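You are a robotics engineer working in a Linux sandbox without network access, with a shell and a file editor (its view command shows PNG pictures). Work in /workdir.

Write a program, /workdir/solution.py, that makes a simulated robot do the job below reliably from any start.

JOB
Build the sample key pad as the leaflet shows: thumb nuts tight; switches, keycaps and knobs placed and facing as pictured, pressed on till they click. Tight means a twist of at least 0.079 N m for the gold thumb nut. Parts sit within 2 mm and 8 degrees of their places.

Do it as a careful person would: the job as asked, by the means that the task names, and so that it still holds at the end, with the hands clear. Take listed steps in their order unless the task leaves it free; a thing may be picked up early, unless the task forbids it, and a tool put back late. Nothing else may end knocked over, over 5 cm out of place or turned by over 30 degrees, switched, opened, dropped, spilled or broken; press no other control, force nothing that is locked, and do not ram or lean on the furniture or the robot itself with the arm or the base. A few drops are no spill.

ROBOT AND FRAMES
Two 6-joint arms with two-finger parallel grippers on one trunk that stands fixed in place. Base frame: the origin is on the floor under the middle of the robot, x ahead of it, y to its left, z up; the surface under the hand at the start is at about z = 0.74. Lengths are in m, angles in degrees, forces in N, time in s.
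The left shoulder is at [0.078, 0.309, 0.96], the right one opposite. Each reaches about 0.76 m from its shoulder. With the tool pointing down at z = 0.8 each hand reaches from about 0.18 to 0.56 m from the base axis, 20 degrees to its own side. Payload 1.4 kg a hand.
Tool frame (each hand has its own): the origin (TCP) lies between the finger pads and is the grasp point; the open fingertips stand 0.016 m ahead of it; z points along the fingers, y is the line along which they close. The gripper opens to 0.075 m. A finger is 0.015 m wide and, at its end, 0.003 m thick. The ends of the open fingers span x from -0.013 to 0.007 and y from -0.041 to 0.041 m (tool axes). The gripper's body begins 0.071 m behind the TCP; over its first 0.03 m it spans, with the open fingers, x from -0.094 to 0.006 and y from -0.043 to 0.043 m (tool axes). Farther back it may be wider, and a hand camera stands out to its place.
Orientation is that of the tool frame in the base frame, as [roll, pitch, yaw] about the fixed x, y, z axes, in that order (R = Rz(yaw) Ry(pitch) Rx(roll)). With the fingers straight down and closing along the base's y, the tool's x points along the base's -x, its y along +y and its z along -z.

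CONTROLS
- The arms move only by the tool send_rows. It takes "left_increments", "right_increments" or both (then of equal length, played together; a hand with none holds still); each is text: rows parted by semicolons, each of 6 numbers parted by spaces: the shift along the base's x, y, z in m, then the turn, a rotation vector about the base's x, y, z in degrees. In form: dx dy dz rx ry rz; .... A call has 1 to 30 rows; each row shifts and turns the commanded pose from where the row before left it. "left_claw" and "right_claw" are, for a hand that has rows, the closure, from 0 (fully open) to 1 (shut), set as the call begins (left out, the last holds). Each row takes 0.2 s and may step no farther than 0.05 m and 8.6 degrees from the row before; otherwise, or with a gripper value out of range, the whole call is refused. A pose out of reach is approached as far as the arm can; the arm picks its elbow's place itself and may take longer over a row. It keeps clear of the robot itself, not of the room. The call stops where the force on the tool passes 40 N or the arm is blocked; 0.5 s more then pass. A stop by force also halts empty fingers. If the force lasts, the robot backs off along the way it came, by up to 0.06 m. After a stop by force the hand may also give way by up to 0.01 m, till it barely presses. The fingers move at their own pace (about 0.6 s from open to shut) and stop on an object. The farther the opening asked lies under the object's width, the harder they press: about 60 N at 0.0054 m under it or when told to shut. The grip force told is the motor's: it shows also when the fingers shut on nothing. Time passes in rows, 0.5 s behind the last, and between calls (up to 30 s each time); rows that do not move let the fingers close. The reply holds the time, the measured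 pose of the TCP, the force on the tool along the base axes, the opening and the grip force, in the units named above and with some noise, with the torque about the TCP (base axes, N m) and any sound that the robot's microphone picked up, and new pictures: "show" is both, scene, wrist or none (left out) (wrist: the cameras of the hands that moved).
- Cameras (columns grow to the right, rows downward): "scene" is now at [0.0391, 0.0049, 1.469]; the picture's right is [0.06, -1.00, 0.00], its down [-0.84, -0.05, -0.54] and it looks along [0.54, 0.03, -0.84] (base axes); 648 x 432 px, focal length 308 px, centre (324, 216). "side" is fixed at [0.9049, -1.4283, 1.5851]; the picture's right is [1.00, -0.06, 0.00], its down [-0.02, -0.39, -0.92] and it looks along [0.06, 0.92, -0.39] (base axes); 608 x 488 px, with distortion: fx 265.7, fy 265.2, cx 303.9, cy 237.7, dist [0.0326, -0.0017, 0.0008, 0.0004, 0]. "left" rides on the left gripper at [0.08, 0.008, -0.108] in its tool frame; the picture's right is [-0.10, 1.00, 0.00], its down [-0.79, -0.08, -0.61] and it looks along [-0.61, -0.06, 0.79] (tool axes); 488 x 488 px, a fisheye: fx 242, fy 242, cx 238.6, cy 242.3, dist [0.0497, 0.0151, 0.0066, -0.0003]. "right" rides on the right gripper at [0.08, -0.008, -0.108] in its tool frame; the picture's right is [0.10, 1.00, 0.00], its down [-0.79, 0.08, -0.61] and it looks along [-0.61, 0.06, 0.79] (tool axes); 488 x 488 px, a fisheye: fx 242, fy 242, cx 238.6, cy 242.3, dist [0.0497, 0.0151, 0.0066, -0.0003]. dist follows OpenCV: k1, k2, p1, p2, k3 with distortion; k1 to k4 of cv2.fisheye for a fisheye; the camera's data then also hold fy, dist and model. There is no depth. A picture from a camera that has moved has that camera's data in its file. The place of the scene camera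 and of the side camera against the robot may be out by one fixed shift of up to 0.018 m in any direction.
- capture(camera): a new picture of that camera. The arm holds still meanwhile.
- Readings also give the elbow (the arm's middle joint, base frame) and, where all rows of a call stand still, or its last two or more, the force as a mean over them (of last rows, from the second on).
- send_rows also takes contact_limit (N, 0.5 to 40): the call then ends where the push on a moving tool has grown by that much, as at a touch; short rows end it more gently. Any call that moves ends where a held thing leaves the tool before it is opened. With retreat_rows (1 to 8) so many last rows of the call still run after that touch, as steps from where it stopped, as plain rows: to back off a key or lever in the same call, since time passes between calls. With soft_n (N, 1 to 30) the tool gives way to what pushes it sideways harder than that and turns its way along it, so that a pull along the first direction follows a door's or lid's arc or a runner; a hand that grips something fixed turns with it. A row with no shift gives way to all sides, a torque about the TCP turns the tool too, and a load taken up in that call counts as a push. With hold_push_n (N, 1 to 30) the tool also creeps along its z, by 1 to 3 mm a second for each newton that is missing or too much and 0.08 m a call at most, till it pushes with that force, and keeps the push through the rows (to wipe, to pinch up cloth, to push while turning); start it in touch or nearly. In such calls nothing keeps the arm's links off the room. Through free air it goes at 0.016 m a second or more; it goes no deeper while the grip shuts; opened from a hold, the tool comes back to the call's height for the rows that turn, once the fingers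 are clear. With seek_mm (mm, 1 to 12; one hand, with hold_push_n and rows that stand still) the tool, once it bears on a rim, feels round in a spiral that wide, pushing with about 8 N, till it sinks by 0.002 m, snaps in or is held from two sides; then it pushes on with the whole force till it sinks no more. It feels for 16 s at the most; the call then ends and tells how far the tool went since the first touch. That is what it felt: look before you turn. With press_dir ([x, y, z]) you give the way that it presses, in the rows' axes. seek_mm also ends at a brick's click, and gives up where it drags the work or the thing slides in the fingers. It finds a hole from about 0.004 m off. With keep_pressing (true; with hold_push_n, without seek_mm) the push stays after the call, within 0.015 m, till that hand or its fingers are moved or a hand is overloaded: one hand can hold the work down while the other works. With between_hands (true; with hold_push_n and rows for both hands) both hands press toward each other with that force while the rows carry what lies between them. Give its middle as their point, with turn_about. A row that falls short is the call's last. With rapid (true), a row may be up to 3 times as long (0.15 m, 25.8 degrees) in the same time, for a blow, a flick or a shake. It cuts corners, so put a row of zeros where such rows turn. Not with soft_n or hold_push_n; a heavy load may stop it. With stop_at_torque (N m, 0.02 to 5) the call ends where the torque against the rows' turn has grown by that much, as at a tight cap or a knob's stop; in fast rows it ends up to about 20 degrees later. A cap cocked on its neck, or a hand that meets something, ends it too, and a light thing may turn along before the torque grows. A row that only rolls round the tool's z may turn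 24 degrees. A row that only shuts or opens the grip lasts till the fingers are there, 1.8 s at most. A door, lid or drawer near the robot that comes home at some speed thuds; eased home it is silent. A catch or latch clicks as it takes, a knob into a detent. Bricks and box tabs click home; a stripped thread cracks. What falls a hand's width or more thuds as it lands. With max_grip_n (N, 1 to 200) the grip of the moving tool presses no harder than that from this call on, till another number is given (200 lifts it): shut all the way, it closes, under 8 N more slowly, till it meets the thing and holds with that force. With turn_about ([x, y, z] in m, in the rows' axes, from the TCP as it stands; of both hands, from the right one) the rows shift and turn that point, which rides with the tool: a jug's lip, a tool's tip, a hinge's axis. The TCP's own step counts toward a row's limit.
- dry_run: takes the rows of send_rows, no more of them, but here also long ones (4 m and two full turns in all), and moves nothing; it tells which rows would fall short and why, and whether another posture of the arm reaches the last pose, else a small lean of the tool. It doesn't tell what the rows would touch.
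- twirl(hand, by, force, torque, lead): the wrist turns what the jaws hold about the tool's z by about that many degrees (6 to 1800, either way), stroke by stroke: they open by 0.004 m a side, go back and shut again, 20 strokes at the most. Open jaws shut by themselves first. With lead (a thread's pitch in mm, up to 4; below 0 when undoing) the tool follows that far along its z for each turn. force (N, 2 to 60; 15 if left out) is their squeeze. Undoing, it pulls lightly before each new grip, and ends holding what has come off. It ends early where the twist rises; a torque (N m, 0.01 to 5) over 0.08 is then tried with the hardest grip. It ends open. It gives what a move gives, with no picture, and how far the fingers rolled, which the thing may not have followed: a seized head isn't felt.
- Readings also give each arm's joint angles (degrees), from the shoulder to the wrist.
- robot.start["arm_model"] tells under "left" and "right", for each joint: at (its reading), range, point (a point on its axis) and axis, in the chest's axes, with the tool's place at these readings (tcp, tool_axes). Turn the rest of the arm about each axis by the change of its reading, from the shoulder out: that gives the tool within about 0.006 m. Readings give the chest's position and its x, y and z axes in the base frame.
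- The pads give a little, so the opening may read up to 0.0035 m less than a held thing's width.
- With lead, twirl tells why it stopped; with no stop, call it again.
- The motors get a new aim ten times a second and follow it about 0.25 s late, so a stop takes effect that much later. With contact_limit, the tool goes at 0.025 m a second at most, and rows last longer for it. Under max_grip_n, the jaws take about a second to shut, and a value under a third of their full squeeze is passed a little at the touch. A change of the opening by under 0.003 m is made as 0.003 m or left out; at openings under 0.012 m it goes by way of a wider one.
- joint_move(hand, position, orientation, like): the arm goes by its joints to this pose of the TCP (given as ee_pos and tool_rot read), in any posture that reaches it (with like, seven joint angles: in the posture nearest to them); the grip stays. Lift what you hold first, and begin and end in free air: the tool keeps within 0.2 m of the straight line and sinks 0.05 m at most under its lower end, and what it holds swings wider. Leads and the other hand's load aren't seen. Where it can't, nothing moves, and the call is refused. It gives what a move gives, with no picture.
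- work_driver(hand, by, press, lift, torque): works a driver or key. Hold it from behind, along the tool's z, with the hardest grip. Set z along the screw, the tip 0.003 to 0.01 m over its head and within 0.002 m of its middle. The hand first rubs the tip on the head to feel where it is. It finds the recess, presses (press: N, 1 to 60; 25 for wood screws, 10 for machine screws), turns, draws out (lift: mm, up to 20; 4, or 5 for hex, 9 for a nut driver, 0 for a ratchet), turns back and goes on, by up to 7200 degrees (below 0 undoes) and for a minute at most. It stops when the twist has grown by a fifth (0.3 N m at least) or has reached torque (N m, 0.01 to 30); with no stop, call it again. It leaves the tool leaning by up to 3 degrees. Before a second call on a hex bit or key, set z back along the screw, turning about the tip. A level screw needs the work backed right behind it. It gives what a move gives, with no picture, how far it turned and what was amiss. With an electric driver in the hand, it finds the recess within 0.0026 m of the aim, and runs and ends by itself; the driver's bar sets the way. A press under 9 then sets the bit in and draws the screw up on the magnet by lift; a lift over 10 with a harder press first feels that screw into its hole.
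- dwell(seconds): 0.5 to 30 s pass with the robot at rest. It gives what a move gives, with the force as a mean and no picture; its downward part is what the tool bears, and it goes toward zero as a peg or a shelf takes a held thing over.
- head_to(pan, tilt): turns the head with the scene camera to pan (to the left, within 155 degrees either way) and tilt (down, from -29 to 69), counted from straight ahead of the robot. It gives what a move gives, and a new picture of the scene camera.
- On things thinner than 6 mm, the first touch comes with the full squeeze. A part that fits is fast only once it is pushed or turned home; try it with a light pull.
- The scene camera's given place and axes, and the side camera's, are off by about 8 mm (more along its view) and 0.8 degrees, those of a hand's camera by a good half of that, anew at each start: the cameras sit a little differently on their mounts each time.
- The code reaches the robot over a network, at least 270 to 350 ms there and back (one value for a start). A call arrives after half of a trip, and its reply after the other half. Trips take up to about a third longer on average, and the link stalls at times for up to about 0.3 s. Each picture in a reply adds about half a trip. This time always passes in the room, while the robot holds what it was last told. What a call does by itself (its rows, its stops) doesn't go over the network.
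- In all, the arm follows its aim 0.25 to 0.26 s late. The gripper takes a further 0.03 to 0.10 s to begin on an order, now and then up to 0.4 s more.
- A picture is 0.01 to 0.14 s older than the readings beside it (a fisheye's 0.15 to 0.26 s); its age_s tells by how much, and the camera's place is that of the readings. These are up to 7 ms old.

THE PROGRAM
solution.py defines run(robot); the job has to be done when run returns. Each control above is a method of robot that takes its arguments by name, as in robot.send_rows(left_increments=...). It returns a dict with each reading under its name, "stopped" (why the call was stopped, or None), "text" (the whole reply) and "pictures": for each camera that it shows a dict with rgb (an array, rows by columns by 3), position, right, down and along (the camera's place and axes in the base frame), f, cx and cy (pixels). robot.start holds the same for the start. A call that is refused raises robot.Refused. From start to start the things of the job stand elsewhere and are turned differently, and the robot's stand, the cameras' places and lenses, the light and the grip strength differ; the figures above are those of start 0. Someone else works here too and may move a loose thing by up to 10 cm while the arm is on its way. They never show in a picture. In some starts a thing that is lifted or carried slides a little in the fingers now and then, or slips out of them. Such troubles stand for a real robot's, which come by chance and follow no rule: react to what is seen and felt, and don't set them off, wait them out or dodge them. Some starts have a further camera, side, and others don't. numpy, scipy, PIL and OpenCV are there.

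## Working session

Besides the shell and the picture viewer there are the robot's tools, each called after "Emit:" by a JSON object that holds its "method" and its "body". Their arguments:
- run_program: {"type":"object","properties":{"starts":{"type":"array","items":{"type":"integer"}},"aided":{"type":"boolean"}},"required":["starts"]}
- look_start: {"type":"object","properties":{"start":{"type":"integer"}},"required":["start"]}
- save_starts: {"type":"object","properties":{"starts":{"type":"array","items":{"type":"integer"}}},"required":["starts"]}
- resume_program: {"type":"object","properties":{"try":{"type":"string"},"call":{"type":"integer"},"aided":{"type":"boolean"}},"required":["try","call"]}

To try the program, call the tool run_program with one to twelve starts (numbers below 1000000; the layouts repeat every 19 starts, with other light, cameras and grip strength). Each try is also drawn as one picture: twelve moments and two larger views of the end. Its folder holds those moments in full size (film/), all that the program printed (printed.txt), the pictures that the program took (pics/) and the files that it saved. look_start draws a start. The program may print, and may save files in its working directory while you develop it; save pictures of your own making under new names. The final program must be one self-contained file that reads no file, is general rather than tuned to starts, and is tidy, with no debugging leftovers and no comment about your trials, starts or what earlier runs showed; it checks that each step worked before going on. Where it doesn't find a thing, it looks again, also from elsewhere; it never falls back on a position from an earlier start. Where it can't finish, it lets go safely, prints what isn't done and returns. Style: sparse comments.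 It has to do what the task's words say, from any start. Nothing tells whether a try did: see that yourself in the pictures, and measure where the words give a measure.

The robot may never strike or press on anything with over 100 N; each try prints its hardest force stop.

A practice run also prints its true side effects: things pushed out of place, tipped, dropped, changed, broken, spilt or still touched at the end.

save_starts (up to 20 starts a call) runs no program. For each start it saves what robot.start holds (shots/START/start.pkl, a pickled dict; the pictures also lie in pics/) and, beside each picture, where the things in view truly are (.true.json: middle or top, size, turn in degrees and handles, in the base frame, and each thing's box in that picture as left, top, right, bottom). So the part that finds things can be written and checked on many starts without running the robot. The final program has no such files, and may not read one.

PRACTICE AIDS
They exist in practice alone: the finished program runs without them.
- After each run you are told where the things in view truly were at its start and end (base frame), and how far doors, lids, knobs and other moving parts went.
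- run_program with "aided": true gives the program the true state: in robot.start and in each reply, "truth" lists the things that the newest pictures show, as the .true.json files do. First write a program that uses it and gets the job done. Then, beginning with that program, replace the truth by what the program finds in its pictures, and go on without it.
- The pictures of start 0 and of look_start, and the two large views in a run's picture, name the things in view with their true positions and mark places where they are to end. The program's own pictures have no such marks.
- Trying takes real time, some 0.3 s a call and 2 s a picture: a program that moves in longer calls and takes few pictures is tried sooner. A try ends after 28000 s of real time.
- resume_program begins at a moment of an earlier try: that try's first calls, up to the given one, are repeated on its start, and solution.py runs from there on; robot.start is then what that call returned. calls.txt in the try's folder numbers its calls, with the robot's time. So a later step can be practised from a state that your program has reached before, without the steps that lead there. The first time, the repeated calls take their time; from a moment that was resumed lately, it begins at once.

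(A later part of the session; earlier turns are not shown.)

View /workdir/v/a.png

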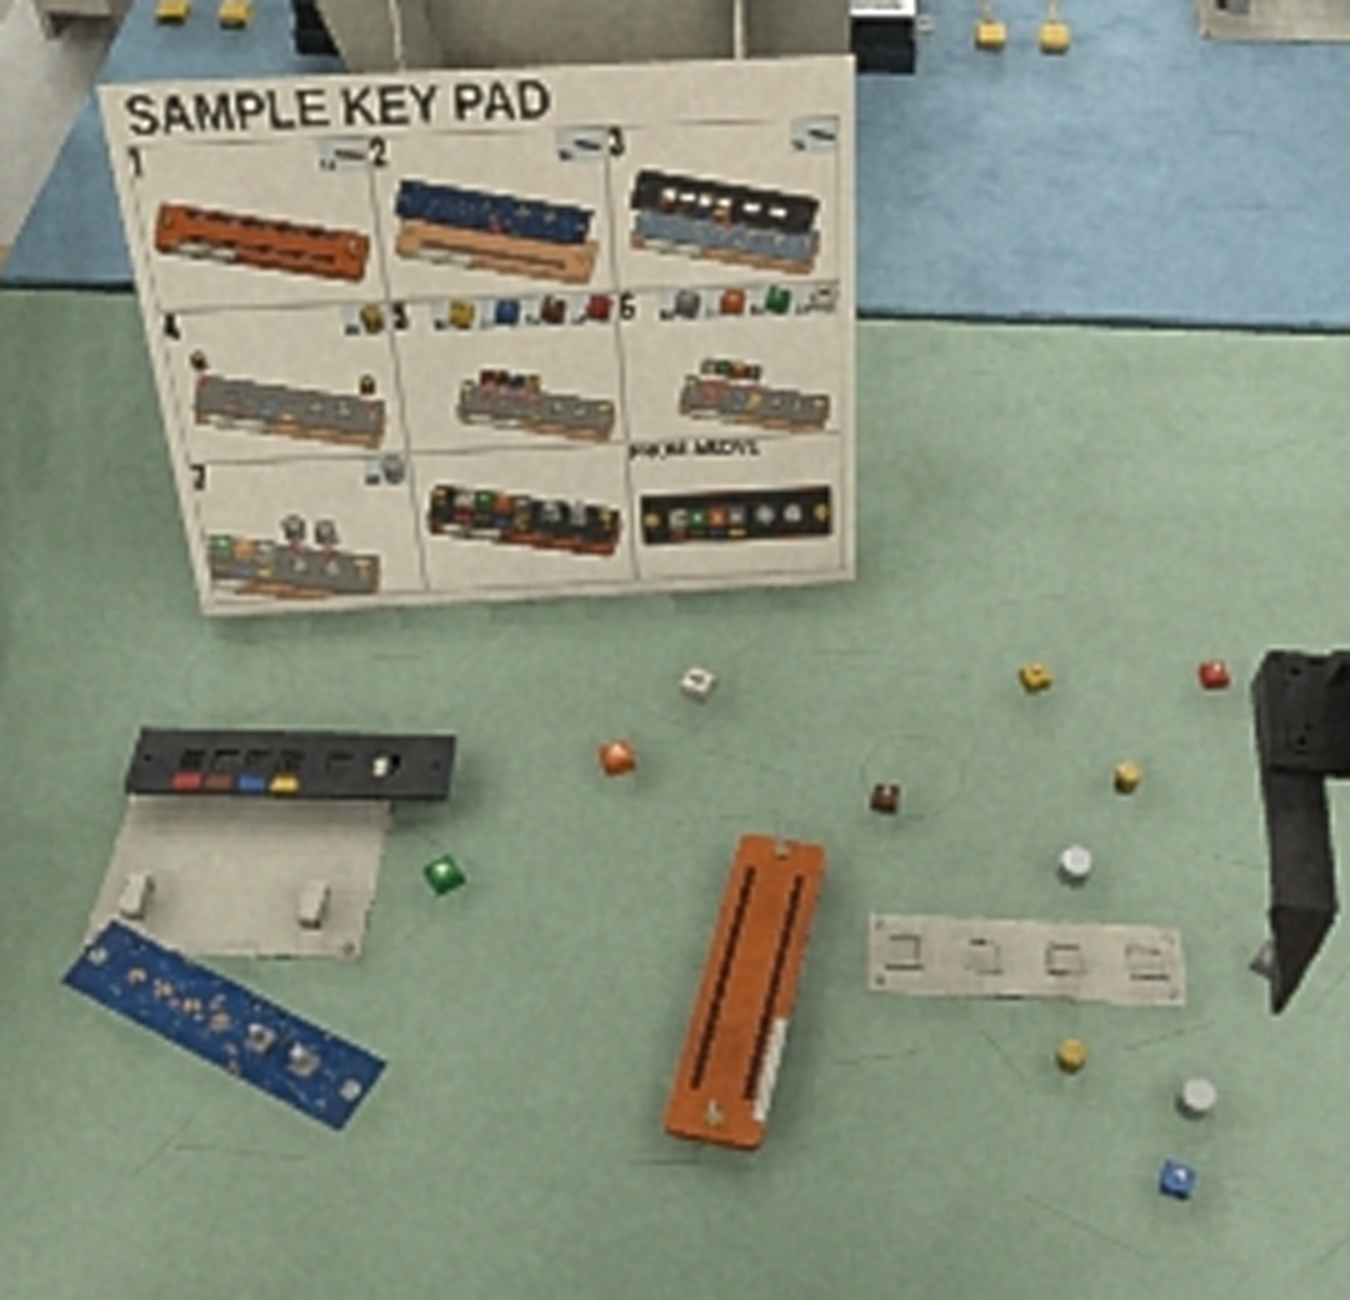

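View /workdir/v/sc0.png

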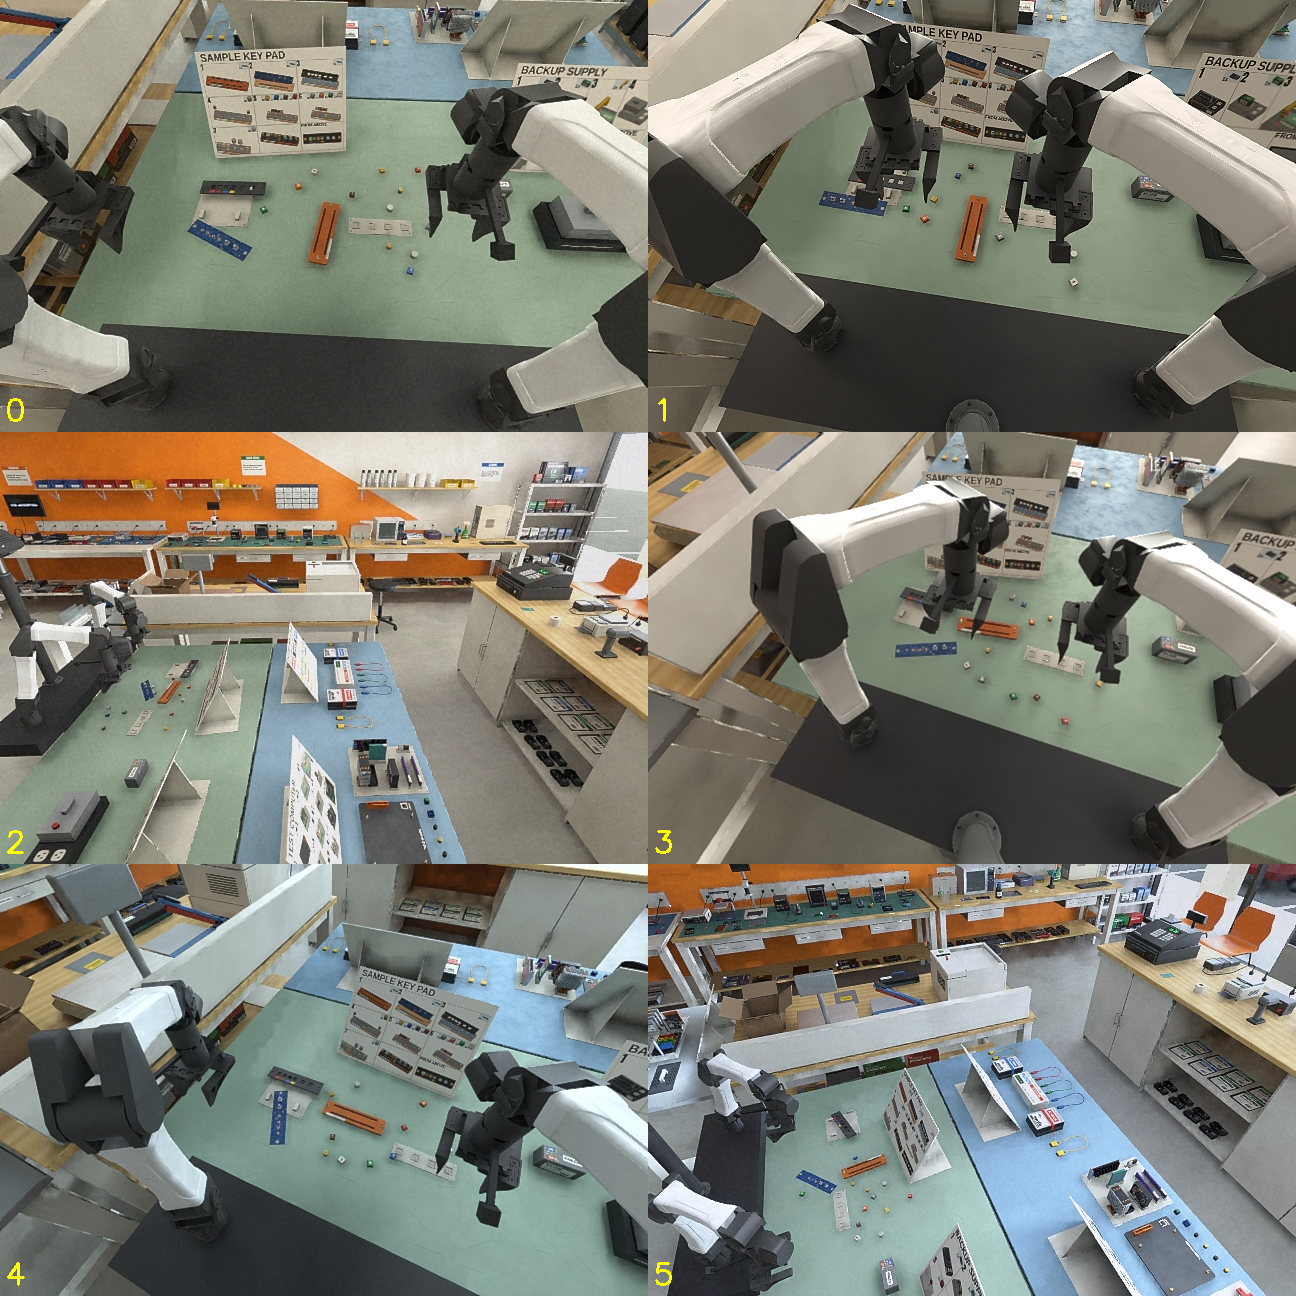

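View /workdir/v/sc6.png

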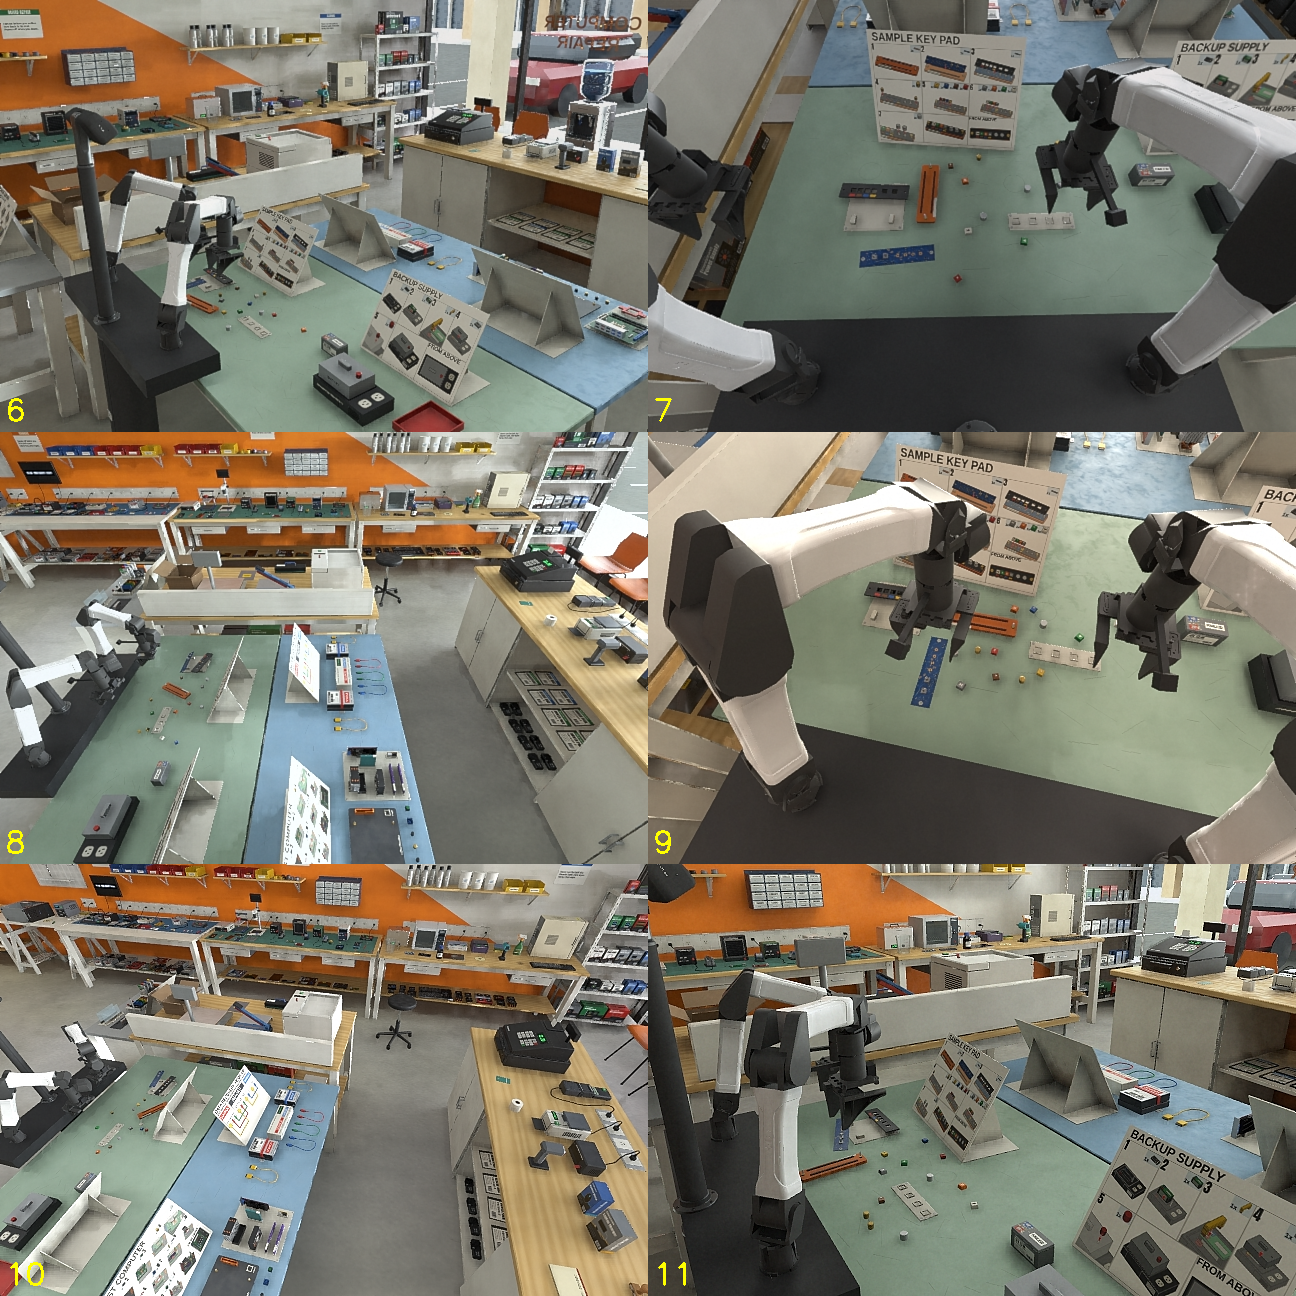

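```bash
cd /workdir; cat > tab.py <<'E'
import json,glob,pickle,numpy as np
import matplotlib
E
python3 -c "import matplotlib" ; python3 -c "import torch"; python3 -c "import mujoco"; python3 -c "import numba"; python3 -c "import sklearn"; pip list 2>/dev/null; which gcc g++ cc
python3 -c "
import json,glob,pickle,numpy as np
for i in range(19):
    T={}
    for f in glob.glob(f'shots/{i}/pics/*.true.json'):
        for t in json.load(open(f))['things']:
            T[(t['name'],tuple(t['centre']))]=t
    s=pickle.load(open(f'shots/{i}/start.pkl','rb'))
    print('==',i,list(s['pictures']),s['left_ee_pos'],s['right_ee_pos'],s.get('head pan, tilt'),np.round(s['pictures']['scene']['position'],2), s['chest position'])
    out=[]
    for k in sorted(T):
        t=T[k]
        if 'key' in t['name'] or 'plate' in t['name'] or 'nut' in t['name'] or 'knob' in t['name']:
            n=t['name'].replace('key pad ','').replace(' keycap','C').replace(' key switch','S').replace('gold thumb ','').replace('plain silver ','')
            out.append(f\"{n} {t['centre'][0]:.2f},{t['centre'][1]:.2f}\"+(f\",z{t['foot_top_z']} y{t['yaw']:.0f} t{t['tilt']}\" if t['size'][0]>.1 else (f\" T{t['tilt']}\" if t['tilt'] else '')))
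    print('; '.join(out))
"
```

```text
== 0 ['scene', 'right', 'left', 'side'] [0.2829, 0.4307, 0.9586] [0.3221, -0.2264, 0.9931] [3.3, 57.2] [0.04 0.   1.47] [-0.0, 0.0001, 0.9601]
blueS 0.35,-0.21; brownS 0.58,-0.06; nut 0.42,-0.16; nut 0.60,-0.20; green playC 0.52,0.19; grey skipC 0.48,-0.27; base 0.45,0.01,z[0.74, 0.77] y-9 t0; board 0.42,0.30,z[0.74, 0.765] y-115 t2; orange pauseC 0.61,0.10; knob 0.40,-0.22; knob 0.54,-0.17; redS 0.69,-0.26; switch plate 0.58,0.29,z[0.756, 0.761] y-89 t0; white backC 0.67,0.06; yellowS 0.68,-0.15
== 1 ['scene', 'right', 'left', 'side'] [0.2864, 0.1708, 1.021] [0.2637, -0.0657, 1.0115] [9.4, 62.4] [0.03 0.01 1.46] [0.0, -0.0, 0.96]
blueS 0.53,0.13; brownS 0.57,0.10; nut 0.50,0.21; nut 0.56,-0.09; green playC 0.41,0.25; grey skipC 0.36,-0.01; base 0.38,0.07,z[0.74, 0.77] y-3 t0; board 0.40,0.40,z[0.74, 0.765] y88 t7; orange pauseC 0.38,0.20; knob 0.34,-0.20; knob 0.53,-0.02; redS 0.58,-0.19; switch plate 0.49,0.35,z[0.744, 0.749] y-92 t0; white backC 0.27,-0.20; yellowS 0.44,0.18
== 2 ['scene', 'right', 'left', 'side'] [0.3099, 0.1217, 0.984] [0.3463, -0.1871, 0.9581] None [ 1.23 -1.44  1.84] [-0.0001, -0.0, 0.96]
blueS 0.25,-0.14; brownS 0.28,-0.23; nut 0.47,0.17; nut 0.55,0.02; green playC 0.33,-0.12; grey skipC 0.41,0.03; base 0.49,0.04,z[0.74, 0.77] y-95 t0; board 0.36,0.06,z[0.74, 0.771] y120 t15; orange pauseC 0.57,0.09; knob 0.23,-0.08; redS 0.56,-0.14; switch plate 0.53,0.25,z[0.756, 0.761] y-93 t0; white backC 0.38,0.09; yellowS 0.57,-0.24
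== 3 ['scene', 'right', 'left', 'side'] [0.2953, 0.1539, 0.9883] [0.3169, -0.1027, 0.9589] [18.6, 61.0] [0.03 0.03 1.46] [-0.0, -0.0001, 0.9601]
blueS 0.60,0.04; brownS 0.30,-0.06; nut 0.40,0.11; nut 0.57,-0.05; green playC 0.28,0.00; grey skipC 0.30,0.10; base 0.47,0.13,z[0.74, 0.77] y-82 t0; board 0.35,0.29,z[0.74, 0.76] y-68 t0; orange pauseC 0.54,0.00; knob 0.57,-0.11; knob 0.62,0.09; redS 0.26,-0.15; switch plate 0.52,0.35,z[0.756, 0.761] y-92 t0; white backC 0.33,0.15; yellowS 0.40,-0.22
== 4 ['scene', 'right', 'left', 'side'] [0.2641, 0.4611, 0.9561] [0.3054, -0.1295, 0.9803] [24.4, 51.5] [0.04 0.04 1.48] [0.0001, 0.0, 0.9599]
blueS 0.41,-0.01; brownS 0.39,0.17; nut 0.34,0.17; nut 0.60,-0.18; green playC 0.36,0.04; grey skipC 0.62,-0.15; base 0.48,0.14,z[0.74, 0.77] y-90 t0; board 0.39,0.34,z[0.74, 0.767] y26 t2; orange pauseC 0.62,-0.05; knob 0.49,-0.14; knob 0.60,0.17; redS 0.51,-0.01; switch plate 0.53,0.36,z[0.756, 0.761] y-90 t0; white backC 0.34,0.12; yellowS 0.53,0.23
== 5 ['scene', 'right', 'left', 'side'] [0.2659, 0.0596, 1.0001] [0.2445, -0.48, 0.9993] None [ 0.64 -1.08  2.11] [-0.0, -0.0001, 0.96]
blueS 0.52,0.04; brownS 0.49,-0.28; nut 0.49,-0.09; nut 0.54,-0.14; green playC 0.29,-0.06; base 0.55,-0.02,z[0.74, 0.77] y-175 t0; board 0.35,-0.02,z[0.74, 0.76] y-46 t0; knob 0.56,-0.35; knob 0.61,-0.14; red thumb nut 0.45,-0.77; switch plate 0.49,0.25,z[0.756, 0.761] y-72 t0; white backC 0.47,-0.33
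== 6 ['scene', 'right', 'left', 'side'] [0.3092, 0.122, 0.9598] [0.3154, -0.1061, 0.987] None [-0.55 -1.9   1.88] [-0.0001, 0.0, 0.9599]
blueS 0.51,-0.03; brownS 0.53,0.12; nut 0.45,0.11; nut 0.60,0.01; green playC 0.44,-0.06; grey skipC 0.43,0.07; base 0.34,0.10,z[0.74, 0.77] y-76 t0; board 0.36,0.28,z[0.74, 0.765] y-179 t2; orange pauseC 0.56,-0.33; knob 0.34,-0.15; knob 0.50,-0.12; redS 0.53,-0.16; switch plate 0.52,0.27,z[0.756, 0.761] y-89 t0; white backC 0.56,0.01; yellowS 0.39,-0.03
== 7 ['scene', 'right', 'left', 'side'] [0.2779, 0.4406, 0.9926] [0.3437, -0.1928, 0.9592] [-0.7, 59.4] [ 0.04 -0.    1.47] [-0.0001, 0.0, 0.9602]
blueS 0.66,-0.25; brownS 0.62,0.06; nut 0.58,-0.23; nut 0.65,-0.03; green playC 0.37,-0.14; grey skipC 0.55,-0.26; base 0.52,0.12,z[0.74, 0.77] y-2 t0; board 0.34,0.19,z[0.74, 0.76] y95 t0; orange pauseC 0.56,0.01; knob 0.44,-0.03; knob 0.53,-0.16; redS 0.28,0.03; switch plate 0.52,0.26,z[0.756, 0.761] y-93 t0; white backC 0.40,0.01; yellowS 0.70,-0.27
== 8 ['scene', 'right', 'left', 'side'] [0.2988, 0.2604, 0.9593] [0.2683, -0.0526, 0.9982] None [ 1.32 -1.05  2.11] [-0.0001, -0.0002, 0.96]
blueS 0.56,-0.14; brownS 0.43,0.33; nut 0.31,0.15; nut 0.34,-0.07; green playC 0.36,0.06; grey skipC 0.58,0.25; base 0.43,0.22,z[0.74, 0.77] y152 t0; board 0.41,0.47,z[0.74, 0.779] y90 t29; orange pauseC 0.48,0.07; knob 0.59,0.31; knob 0.62,0.09; redS 0.54,0.12; switch plate 0.52,0.46,z[0.756, 0.761] y-106 t0; white backC 0.47,-0.10; yellowS 0.38,-0.06 T145
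== 9 ['scene', 'right', 'left', 'side'] [0.3095, 0.126, 0.9591] [0.349, -0.1842, 0.9582] [10.5, 59.5] [0.03 0.01 1.47] [0.0, -0.0001, 0.96]
blueS 0.60,-0.04; brownS 0.39,0.02; nut 0.39,-0.04; nut 0.45,0.07; green playC 0.54,-0.17; grey skipC 0.35,0.09; base 0.53,0.09,z[0.74, 0.77] y-90 t0; board 0.37,0.18,z[0.74, 0.76] y-179 t0; orange pauseC 0.59,0.01; knob 0.43,0.13; knob 0.56,-0.07; redS 0.45,0.03; switch plate 0.57,0.31,z[0.756, 0.761] y-89 t0; white backC 0.60,-0.27; yellowS 0.42,-0.08
== 10 ['scene', 'right', 'left', 'side'] [0.3103, 0.1205, 1.0024] [0.3222, -0.0908, 0.9599] None [ 2.   -0.98  2.32] [-0.0001, -0.0001, 0.9602]
blueS 0.59,-0.01; brownS 0.50,-0.17; nut 0.31,0.07; nut 0.44,0.22; green playC 0.31,-0.06; grey skipC 0.52,-0.02; base 0.56,0.15,z[0.74, 0.77] y52 t0; board 0.39,0.43,z[0.74, 0.765] y103 t4; orange pauseC 0.45,-0.22; knob 0.43,0.12; knob 0.50,-0.10; redS 0.62,-0.01; switch plate 0.50,0.38,z[0.744, 0.764] y-97 t5; white backC 0.56,0.03; yellowS 0.43,0.17
== 11 ['scene', 'right', 'left', 'side'] [0.3266, 0.2241, 0.9595] [0.2572, -0.0881, 1.0228] None [-0.05 -1.17  1.53] [-0.0001, 0.0, 0.96]
blueS 0.60,0.18; brownS 0.36,-0.05; nut 0.29,-0.14; nut 0.30,-0.09; green playC 0.49,0.09; grey skipC 0.42,0.08; base 0.31,0.17,z[0.74, 0.77] y-176 t0; board 0.40,0.35,z[0.74, 0.78] y-112 t6; orange pauseC 0.57,-0.10; knob 0.34,-0.21; knob 0.51,-0.02; redS 0.60,0.07; switch plate 0.54,0.37,z[0.756, 0.761] y-91 t0; white backC 0.55,-0.19; yellowS 0.46,0.17
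== 12 ['scene', 'right', 'left', 'side'] [0.3148, 0.1092, 0.9599] [0.2497, -0.4825, 0.9585] [10.8, 65.1] [0.03 0.01 1.46] [-0.0002, 0.0002, 0.9599]
blueS 0.35,-0.25; nut 0.60,0.16; nut 0.62,-0.24; green playC 0.60,-0.20; grey skipC 0.27,-0.26; base 0.38,0.06,z[0.74, 0.77] y46 t0; board 0.39,0.29,z[0.74, 0.764] y-90 t5; orange pauseC 0.37,-0.10; knob 0.48,-0.06; knob 0.52,-0.24; redS 0.54,0.06; red thumb nut 0.45,-0.77; switch plate 0.50,0.26,z[0.744, 0.767] y-97 t16; white backC 0.29,-0.12; yellowS 0.57,-0.31
== 13 ['scene', 'right', 'left', 'side'] [0.3191, 0.0977, 0.9596] [0.2854, -0.1734, 1.0046] [5.5, 59.8] [0.03 0.01 1.47] [-0.0, 0.0001, 0.9599]
blueS 0.39,-0.27; brownS 0.48,0.07; nut 0.49,-0.05; nut 0.53,0.10; green playC 0.49,-0.10; grey skipC 0.63,-0.15; base 0.40,0.14,z[0.74, 0.77] y-177 t0; board 0.41,0.39,z[0.74, 0.767] y-139 t9; orange pauseC 0.56,-0.09; knob 0.46,-0.26; knob 0.60,0.00; redS 0.62,0.10; switch plate 0.53,0.31,z[0.756, 0.761] y-90 t0; white backC 0.56,-0.23; yellowS 0.51,-0.15
== 14 ['scene', 'right', 'left', 'side'] [0.2861, 0.2708, 0.9591] [0.2689, -0.039, 0.9595] [22.4, 60.3] [0.03 0.03 1.46] [-0.0, 0.0001, 0.9601]
blueS 0.31,0.16; brownS 0.38,-0.01; nut 0.52,-0.08; nut 0.53,0.18; green playC 0.30,0.00; grey skipC 0.50,0.07; base 0.59,0.21,z[0.74, 0.77] y99 t0; board 0.34,0.28,z[0.74, 0.76] y92 t0; orange pauseC 0.50,0.31; knob 0.49,0.28; knob 0.57,-0.06; redS 0.58,0.06; switch plate 0.49,0.44,z[0.744, 0.749] y-89 t0; white backC 0.43,0.20; yellowS 0.42,0.29
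== 15 ['scene', 'right', 'left', 'side'] [0.2757, 0.4444, 0.9989] [0.279, -0.1833, 1.0047] None [ 0.04 -1.74  1.5 ] [0.0001, 0.0, 0.96]
blueS 0.47,-0.16 T75; brownS 0.29,0.06; nut 0.25,-0.21; nut 0.60,0.08; green playC 0.43,-0.03; grey skipC 0.63,-0.01; base 0.48,0.04,z[0.74, 0.77] y-90 t0; board 0.35,0.05,z[0.74, 0.76] y-86 t0; orange pauseC 0.42,0.09; knob 0.50,-0.23; knob 0.55,-0.14; redS 0.57,-0.35; switch plate 0.50,0.27,z[0.744, 0.763] y-89 t17; white backC 0.59,0.04; yellowS 0.60,-0.23
== 16 ['scene', 'right', 'left', 'side'] [0.3057, 0.132, 1.0096] [0.3157, -0.1047, 0.9843] None [ 0.94 -1.1   2.03] [-0.0001, -0.0, 0.9599]
blueS 0.51,-0.17; brownS 0.56,-0.09; nut 0.47,0.16; nut 0.54,0.15; green playC 0.58,-0.00; grey skipC 0.44,-0.21; base 0.32,0.03,z[0.74, 0.77] y-74 t0; board 0.38,0.38,z[0.74, 0.78] y36 t6; orange pauseC 0.61,0.17; knob 0.44,0.09; knob 0.53,0.19; redS 0.48,0.04; switch plate 0.53,0.36,z[0.756, 0.761] y-90 t0; white backC 0.71,-0.06; yellowS 0.33,0.23
== 17 ['scene', 'right', 'left', 'side'] [0.3202, 0.2309, 0.959] [0.286, -0.4253, 0.9567] None [ 0.59 -0.94  2.17] [-0.0001, -0.0001, 0.9601]
blueS 0.33,0.09; brownS 0.54,0.09; nut 0.37,0.02; nut 0.62,0.14; green playC 0.37,-0.07; grey skipC 0.68,-0.26; base 0.41,0.17,z[0.74, 0.77] y77 t0; board 0.66,0.36,z[0.74, 0.76] y-82 t0; orange pauseC 0.50,-0.01; knob 0.54,-0.32; knob 0.63,0.05; redS 0.48,0.10; switch plate 0.56,0.30,z[0.744, 0.768] y-89 t22; white backC 0.31,0.00; yellowS 0.58,0.08
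== 18 ['scene', 'right', 'left', 'side'] [0.2603, 0.0763, 1.0141] [0.3068, -0.1319, 0.9599] [13.1, 63.3] [0.03 0.02 1.46] [-0.0001, 0.0001, 0.96]
blueS 0.54,-0.22; brownS 0.63,-0.16; nut 0.29,-0.07; nut 0.49,0.08; grey skipC 0.55,-0.30; base 0.30,0.24,z[0.74, 0.77] y-46 t0; board 0.34,0.04,z[0.74, 0.76] y-152 t0; orange pauseC 0.37,-0.23; knob 0.29,-0.22; knob 0.37,-0.12; redS 0.50,-0.02; switch plate 0.49,0.27,z[0.742, 0.763] y-86 t5; white backC 0.58,-0.17; yellowS 0.47,-0.06Traceback (most recent call last):
  File "<string>", line 1, in <module>
    import matplotlib
ModuleNotFoundError: No module named 'matplotlib'
Traceback (most recent call last):
  File "<string>", line 1, in <module>
    import torch
ModuleNotFoundError: No module named 'torch'
Traceback (most recent call last):
  File "<string>", line 1, in <module>
    import numba
ModuleNotFoundError: No module named 'numba'
Traceback (most recent call last):
  File "<string>", line 1, in <module>
    import sklearn
ModuleNotFoundError: No module named 'sklearn'
which: no gcc in (/usr/local/sbin:/usr/local/bin:/usr/sbin:/usr/bin:/sbin:/bin)
which: no g++ in (/usr/local/sbin:/usr/local/bin:/usr/sbin:/usr/bin:/sbin:/bin)
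which: no cc in (/usr/local/sbin:/usr/local/bin:/usr/sbin:/usr/bin:/sbin:/bin)
```

```bash
cd /workdir; cat > solution.py <<'E'
import numpy as np, pickle
from scipy.spatial.transform import Rotation as Rot
def RPY(r): return Rot.from_euler('xyz', r, degrees=True).as_matrix()
def Rz(a): return Rot.from_euler('z', a, degrees=True).as_matrix()
def Ry(a): return Rot.from_euler('y', a, degrees=True).as_matrix()
DOWN=np.diag([-1.,1,-1])
LOG=[]
class Arm:
    def __init__(s, robot, side):
        s.r=robot; s.side=side; s.last=robot.start
        s.cp,s.cR=s.pose()
    def pose(s):
        return np.array(s.last[s.side+'_ee_pos']), RPY(s.last[s.side+'_tool_rot'])
    def go(s,p,R,claw=None,show=None,step=0.03,**kw):
        d=np.array(p)-s.cp; w=Rot.from_matrix(R@s.cR.T).as_rotvec(degrees=True)
        n=int(max(1,np.ceil(np.linalg.norm(d)/step),np.ceil(np.linalg.norm(w)/8)))
        rows=';'.join([' '.join('%.6f'%v for v in np.r_[d/n,w/n])]*n+['0 0 0 0 0 0'])
        a={s.side+'_increments':rows}
        if claw is not None: a[s.side+'_claw']=claw
        s.last=s.r.send_rows(**a,**kw)
        s.cp=np.array(p,float); s.cR=R
        q,Q=s.pose()
        print(s.side,'cmd',np.round(p,4),'err mm',np.round((q-s.cp)*1e3,1),'deg',np.round(Rot.from_matrix(Q@R.T).as_rotvec(degrees=True),1),s.last[s.side+'_ft_force'],s.last['stopped'],s.last[s.side+'_joint angles'])
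    def snap(s,tag):
        r=s.r.capture(camera=s.side); LOG.append((tag,r)); return r
def run(robot):
    L=Arm(robot,'left'); R=Arm(robot,'right')
    L.go([0.4,0.3,0.98],DOWN); print(L.last['text']); r=L.snap('a'); print(r['text']); print(r.keys()); print(r.get('truth'))
    L.go([0.55,0.22,0.98],Ry(-30)@DOWN); L.snap('leaf')
    L.go([0.66,0.22,0.92],Ry(-40)@DOWN); L.snap('leaf')
    L.go([0.70,0.14,0.86],Ry(-45)@DOWN); L.snap('leaf')
    L.go([0.70,0.22,0.86],Ry(-45)@DOWN); L.snap('leaf')
    L.go([0.70,0.30,0.86],Ry(-45)@DOWN); L.snap('leaf')
    L.go([0.60,0.29,0.82],DOWN); L.snap('plate')
    L.go([0.44,0.30,0.80],DOWN); L.snap('board')
    L.go([0.47,0.02,0.80],DOWN); L.snap('base')
    L.go([0.54,0.19,0.78],DOWN); L.snap('cap')
    L.go([0.35,0.35,0.95],DOWN)
    R.go([0.42,-0.19,0.85],DOWN); R.snap('small')
    R.go([0.42,-0.19,0.78],DOWN); R.snap('small')
    R.go([0.42,-0.19,0.78],DOWN,claw=1); R.snap('small')
    R.go([0.58,-0.1,0.79],DOWN,claw=0); R.snap('small')
    pickle.dump(LOG,open('log.pkl','wb'))
E
```

```text
(no output)
```

Emit:
{"method": "run_program", "body": {"starts": [0], "aided": true}}

```text
start 0: the program ran to its end; ended at 40 s after 29 calls; force stops 0; side effects: none; picture: runs/002_start0/film.png
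truly, at the start (base frame, m): key pad base middle [0.454, 0.014, 0.755], turned -9.0 degrees; key pad board middle [0.417, 0.297, 0.752], turned -115.0 degrees; switch plate middle [0.582, 0.289, 0.758], turned -89.0 degrees; gold thumb nut middle [0.418, -0.159, 0.747], turned 106.0 degrees; plain silver knob middle [0.54, -0.168, 0.748], turned -33.0 degrees; gold thumb nut middle [0.605, -0.203, 0.747], turned -24.0 degrees; plain silver knob middle [0.396, -0.222, 0.748], turned -45.0 degrees; red key switch middle [0.69, -0.264, 0.748], turned -80.0 degrees; brown key switch middle [0.584, -0.06, 0.748], turned 172.0 degrees; blue key switch middle [0.351, -0.207, 0.748], turned 69.0 degrees; yellow key switch middle [0.682, -0.153, 0.748], turned 113.0 degrees; white back keycap middle [0.667, 0.056, 0.745], turned 68.0 degrees; green play keycap middle [0.518, 0.192, 0.745], turned -55.0 degrees; orange pause keycap middle [0.607, 0.101, 0.745], turned -157.0 degrees; grey skip keycap middle [0.485, -0.274, 0.745], turned 59.0 degrees; corroded grey battery middle [0.61, -0.46, 0.766], turned -90.0 degrees
truly, at the end (base frame, m): key pad base middle [0.454, 0.014, 0.755], turned -9.0 degrees; key pad board middle [0.417, 0.297, 0.752], turned -115.0 degrees; switch plate middle [0.582, 0.289, 0.758], turned -89.0 degrees; gold thumb nut middle [0.418, -0.159, 0.747], turned 106.0 degrees; plain silver knob middle [0.54, -0.168, 0.748], turned -33.0 degrees; gold thumb nut middle [0.605, -0.203, 0.747], turned -24.0 degrees; plain silver knob middle [0.396, -0.222, 0.748], turned -45.0 degrees; red key switch middle [0.69, -0.264, 0.748], turned -80.0 degrees; brown key switch middle [0.584, -0.06, 0.748], turned 172.0 degrees; blue key switch middle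 [0.351, -0.207, 0.748], turned 69.0 degrees; yellow key switch middle [0.682, -0.153, 0.748], turned 113.0 degrees; white back keycap middle [0.667, 0.056, 0.745], turned 68.0 degrees; green play keycap middle [0.518, 0.192, 0.745], turned -55.0 degrees; orange pause keycap middle [0.607, 0.101, 0.745], turned -157.0 degrees; grey skip keycap middle [0.485, -0.274, 0.745], turned 59.0 degrees; corroded grey battery middle [0.61, -0.46, 0.766], turned -90.0 degrees
 keycap', 'centre': [0.518, 0.192, 0.745], 'size': [0.018, 0.018, 0.01], 'yaw': -55.0, 'tilt': 0, 'foot_top_z': [0.74, 0.75]}, {'name': 'orange pause keycap', 'centre': [0.607, 0.101, 0.745], 'size': [0.018, 0.018, 0.01], 'yaw': -157.0, 'tilt': 0, 'foot_top_z': [0.74, 0.75]}, {'name': 'grey skip keycap', 'centre': [0.485, -0.274, 0.745], 'size': [0.018, 0.018, 0.01], 'yaw': 59.0, 'tilt': 0, 'foot_top_z': [0.74, 0.75]}, {'name': 'corroded grey battery', 'centre': [0.61, -0.46, 0.766], 'size': [0.097, 0.043, 0.052], 'yaw': -90.0, 'tilt': 0, 'foot_top_z': [0.74, 0.792]}]
left cmd [0.55 0.22 0.98] err mm [-3.4  2.4  2.5] deg [-0.2  0.3 -0.2] [-1.1, 1.2, -0.4] None [9.9, 32.7, 0.0, 64.0, 53.9, 94.6, 8.5]
left cmd [0.66 0.22 0.92] err mm [-2.1 -2.   4.9] deg [-0.3 -0.2 -0.1] [0.5, -1.2, 0.5] None [8.8, 53.2, 0.0, 46.3, 40.6, 95.4, 6.9]
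left cmd [0.7  0.14 0.86] err mm [-3.8  0.8 -7.3] deg [ 0.1  1.6 -0.3] [1.3, -0.2, 0.7] None [16.0, 76.7, 0.0, 18.5, 42.5, 100.9, 11.5]
left cmd [0.7  0.22 0.86] err mm [ 0.  -2.6  8.3] deg [-0.2 -1.3  0.4] [-4.3, 0.7, -0.2] None [8.6, 61.4, 0.0, 47.0, 25.7, 96.3, 6.4]
left cmd [0.7  0.3  0.86] err mm [-1.5 -0.9 -8. ] deg [-0.   0.9  0.5] [4.2, -0.1, -0.1] None [0.2, 61.6, 0.0, 49.0, 25.2, 90.5, 0.5]
left cmd [0.6  0.29 0.82] err mm [59.2  6.4 19.1] deg [  0.4 -28.4   0.1] [-0.9, 0.4, 1.4] None [0.5, 74.8, 0.0, 19.3, 57.5, 90.6, 0.4]
left cmd [0.44 0.3  0.8 ] err mm [64.5  6.3 31.6] deg [  0.5 -31.4   0. ] [-1.5, -0.5, 0.3] None [-0.7, 27.8, 0.0, 108.0, 12.8, 90.0, -0.7]
left cmd [0.47 0.02 0.8 ] err mm [65.2  4.8 30.1] deg [ -0.4 -30.1  -0.3] [-1.6, 1.0, -0.5] None [32.5, 53.0, 0.0, 63.8, 36.9, 105.2, 28.6]
left cmd [0.54 0.19 0.78] err mm [61.7  7.  29.3] deg [  0.4 -29.8   0.2] [-1.6, 1.0, 0.2] None [11.8, 53.4, 0.0, 68.2, 29.2, 96.4, 10.4]
left cmd [0.35 0.35 0.95] err mm [68.6  6.7 25.2] deg [  0.5 -30.    0.1] [1.4, -0.4, -0.9] None [-10.0, 2.2, 0.0, 105.7, 42.5, 85.5, -8.7]
right cmd [ 0.42 -0.19  0.85] err mm [-3.5 -2.1  2.4] deg [-0.   0.4  0.3] [-1.1, -0.9, -0.5] None [15.1, 36.6, 0.0, 85.6, 58.2, 89.9, 14.8]
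right cmd [ 0.42 -0.19  0.78] err mm [ 0.5 -0.3  4.8] deg [ 0.2 -0.5  0.2] [-0.2, -0.2, 0.6] None [15.2, 42.9, 0.0, 91.3, 45.3, 89.9, 15.0]
right cmd [ 0.42 -0.19  0.78] err mm [-0.2 -0.3  3.7] deg [ 0.1 -0.4  0.2] [0.4, 0.5, 0.5] None [15.2, 42.9, 0.0, 91.6, 45.0, 90.0, 15.1]
right cmd [ 0.58 -0.1   0.79] err mm [-61.1 -35.5  -9. ] deg [-0.2  0.8  0.3] [0.2, 0.2, 0.3] None [18.1, 81.7, 0.0, 16.8, 82.2, 90.0, 17.9]
```

```bash
cd /workdir; ls runs/002_start0 runs/002_start0/pics; head -c 2500 runs/002_start0/printed.txt; cat runs/002_start0/calls.txt | cut -c1-200 | head -8; python3 -c "
import pickle,cv2,numpy as np
L=pickle.load(open('runs/002_start0/log.pkl','rb'))
ims=[list(r['pictures'].values())[0]['rgb'][::-1,::-1,::-1] for t,r in L]
while len(ims)%3: ims.append(ims[0]*0)
cv2.imwrite('v/a.png',np.vstack([np.hstack(ims[k:k+3]) for k in (0,3)]))
cv2.imwrite('v/b.png',np.vstack([np.hstack(ims[k:k+3]) for k in (6,9,12)]))
"
```

```text
runs/002_start0:
calls.txt
film
film.png
log.pkl
pics
printed.txt
solution.py

runs/002_start0/pics:
000_left.json
000_left.png
000_right.json
000_right.png
000_scene.json
000_scene.png
000_side.json
000_side.png
002_left.json
002_left.png
004_left.json
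004_left.png
007_left.json
007_left.png
009_left.json
009_left.png
012_left.json
012_left.png
014_left.json
014_left.png
017_left.json
017_left.png
019_left.json
019_left.png
022_left.json
022_left.png
024_left.json
024_left.png
028_right.json
028_right.png
030_right.json
030_right.png
033_right.json
033_right.png
035_right.json
035_right.png
left cmd [0.4  0.3  0.98] err mm [-4.5  1.1  0.8] deg [-0.  -0.4 -0.1] [-0.4, 0.3, -1.5] None [-0.2, 23.7, 0.0, 75.6, 80.3, 90.0, -0.3]
time_s: 2.1
left_ee_pos: [0.3955, 0.3011, 0.9808]
left_tool_rot: [-180.0, 0.4, 179.9]
left_ft_force: [-0.4, 0.3, -1.5]
left_ft_torque: [0.01, 0.05, -0.02]
left_width: 0.075
left_grip_force: 0.1
left_joint angles: [-0.2, 23.7, 0.0, 75.6, 80.3, 90.0, -0.3]
left_elbow: [0.186, 0.3, 1.2018]
right_ee_pos: [0.3222, -0.2265, 0.9931]
right_tool_rot: [179.6, -0.2, 180.0]
right_ft_force: [0.1, -0.5, 0.3]
right_ft_torque: [-0.01, 0.02, 0.02]
right_width: 0.075
right_grip_force: 0.1
right_joint angles: [13.3, 9.4, 0.0, 91.5, 79.2, 89.5, 13.2]
right_elbow: [0.121, -0.286, 1.22]
left joints allow a turn about the tool's z of: [120.0, -120.0]
chest position: [-0.0, 0.0001, 0.9601]
chest axes: [[1.0, 0.0, 0.0], [0.0, 1.0, 0.0], [0.0, 0.0, 1.0]]
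head pan, tilt: [3.3, 57.2]
taken
dict_keys(['stopped', 'text', 'taken', 'truth', 'pictures'])
[{'name': 'key pad base', 'centre': [0.454, 0.014, 0.755], 'size': [0.189, 0.049, 0.03], 'yaw': -9.0, 'tilt': 0, 'foot_top_z': [0.74, 0.77]}, {'name': 'key pad board', 'centre': [0.417, 0.297, 0.752], 'size': [0.186, 0.044, 0.02], 'yaw': -115.0, 'tilt': 2, 'foot_top_z': [0.74, 0.765]}, {'name': 'switch plate', 'centre': [0.582, 0.289, 0.758], 'size': [0.188, 0.046, 0.005], 'yaw': -89.0, 'tilt': 0, 'foot_top_z': [0.756, 0.761]}, {'name': 'gold thumb nut', 'centre': [0.418, -0.159, 0.747], 'size': [0.014, 0.014, 0.015], 'yaw': 106.0, 'tilt': 0, 'foot_top_z': [0.74, 0.755]}, {'name': 'plain silver knob', 'centre': [0.54, -0.168, 0.748], 'size': [0.018, 0.018, 0.016], 'yaw': -33.0, 'tilt': 0, 'foot_top_z': [0.74, 0.756]}, {'name': 'gold thumb nut', 'centre': [0.605, -0.203, 0.747], 'size': [0.014, 0.014, 0.015], 'yaw': -24.0, 'tilt': 0, 'foot_top_z': [0.74, 0.755]}, {'name': 'plain silver knob', 'centre': [0.396, -0.222, 0.748], 'size': [0.018, 0.018, 0.016], 'yaw': -45.0, 'tilt': 0, 'foot_top_z': [0.74, 0.756]}, {'name': 'red key switch', 'centre': [0.69, -0.264, 0.748], 'size': [0.016, 0.016, 0.015], 'yaw': -80.0, 'tilt': 0, 'foot_top_z': [0.74, 0.755]}, {'name': 'brown key switch', 'centre': [0.584, -0.06, 0.748], 'size': [0.016, 0.016, 0.015], 'yaw': 172.0, 'tilt': 0, 'foot_top_z': [0.74, 0.755]}, {'name': 'blue key switch', 'centre': [0.351, -0.207, 0.748], 'size': [0.016, 0.016, 0.015], 'yaw': 69.0, 'tilt': 0, 'foot_top_z': [0.74, 0.755]}, {'name': 'yellow key switch', 'centre': [0.682, -0.153, 0.748], 1 2.1 s send_rows
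2 2.5 s capture
3 5.0 s send_rows
4 5.4 s capture
5 7.7 s send_rows
6 8.0 s capture
7 10.2 s send_rows
8 10.6 s capture
```

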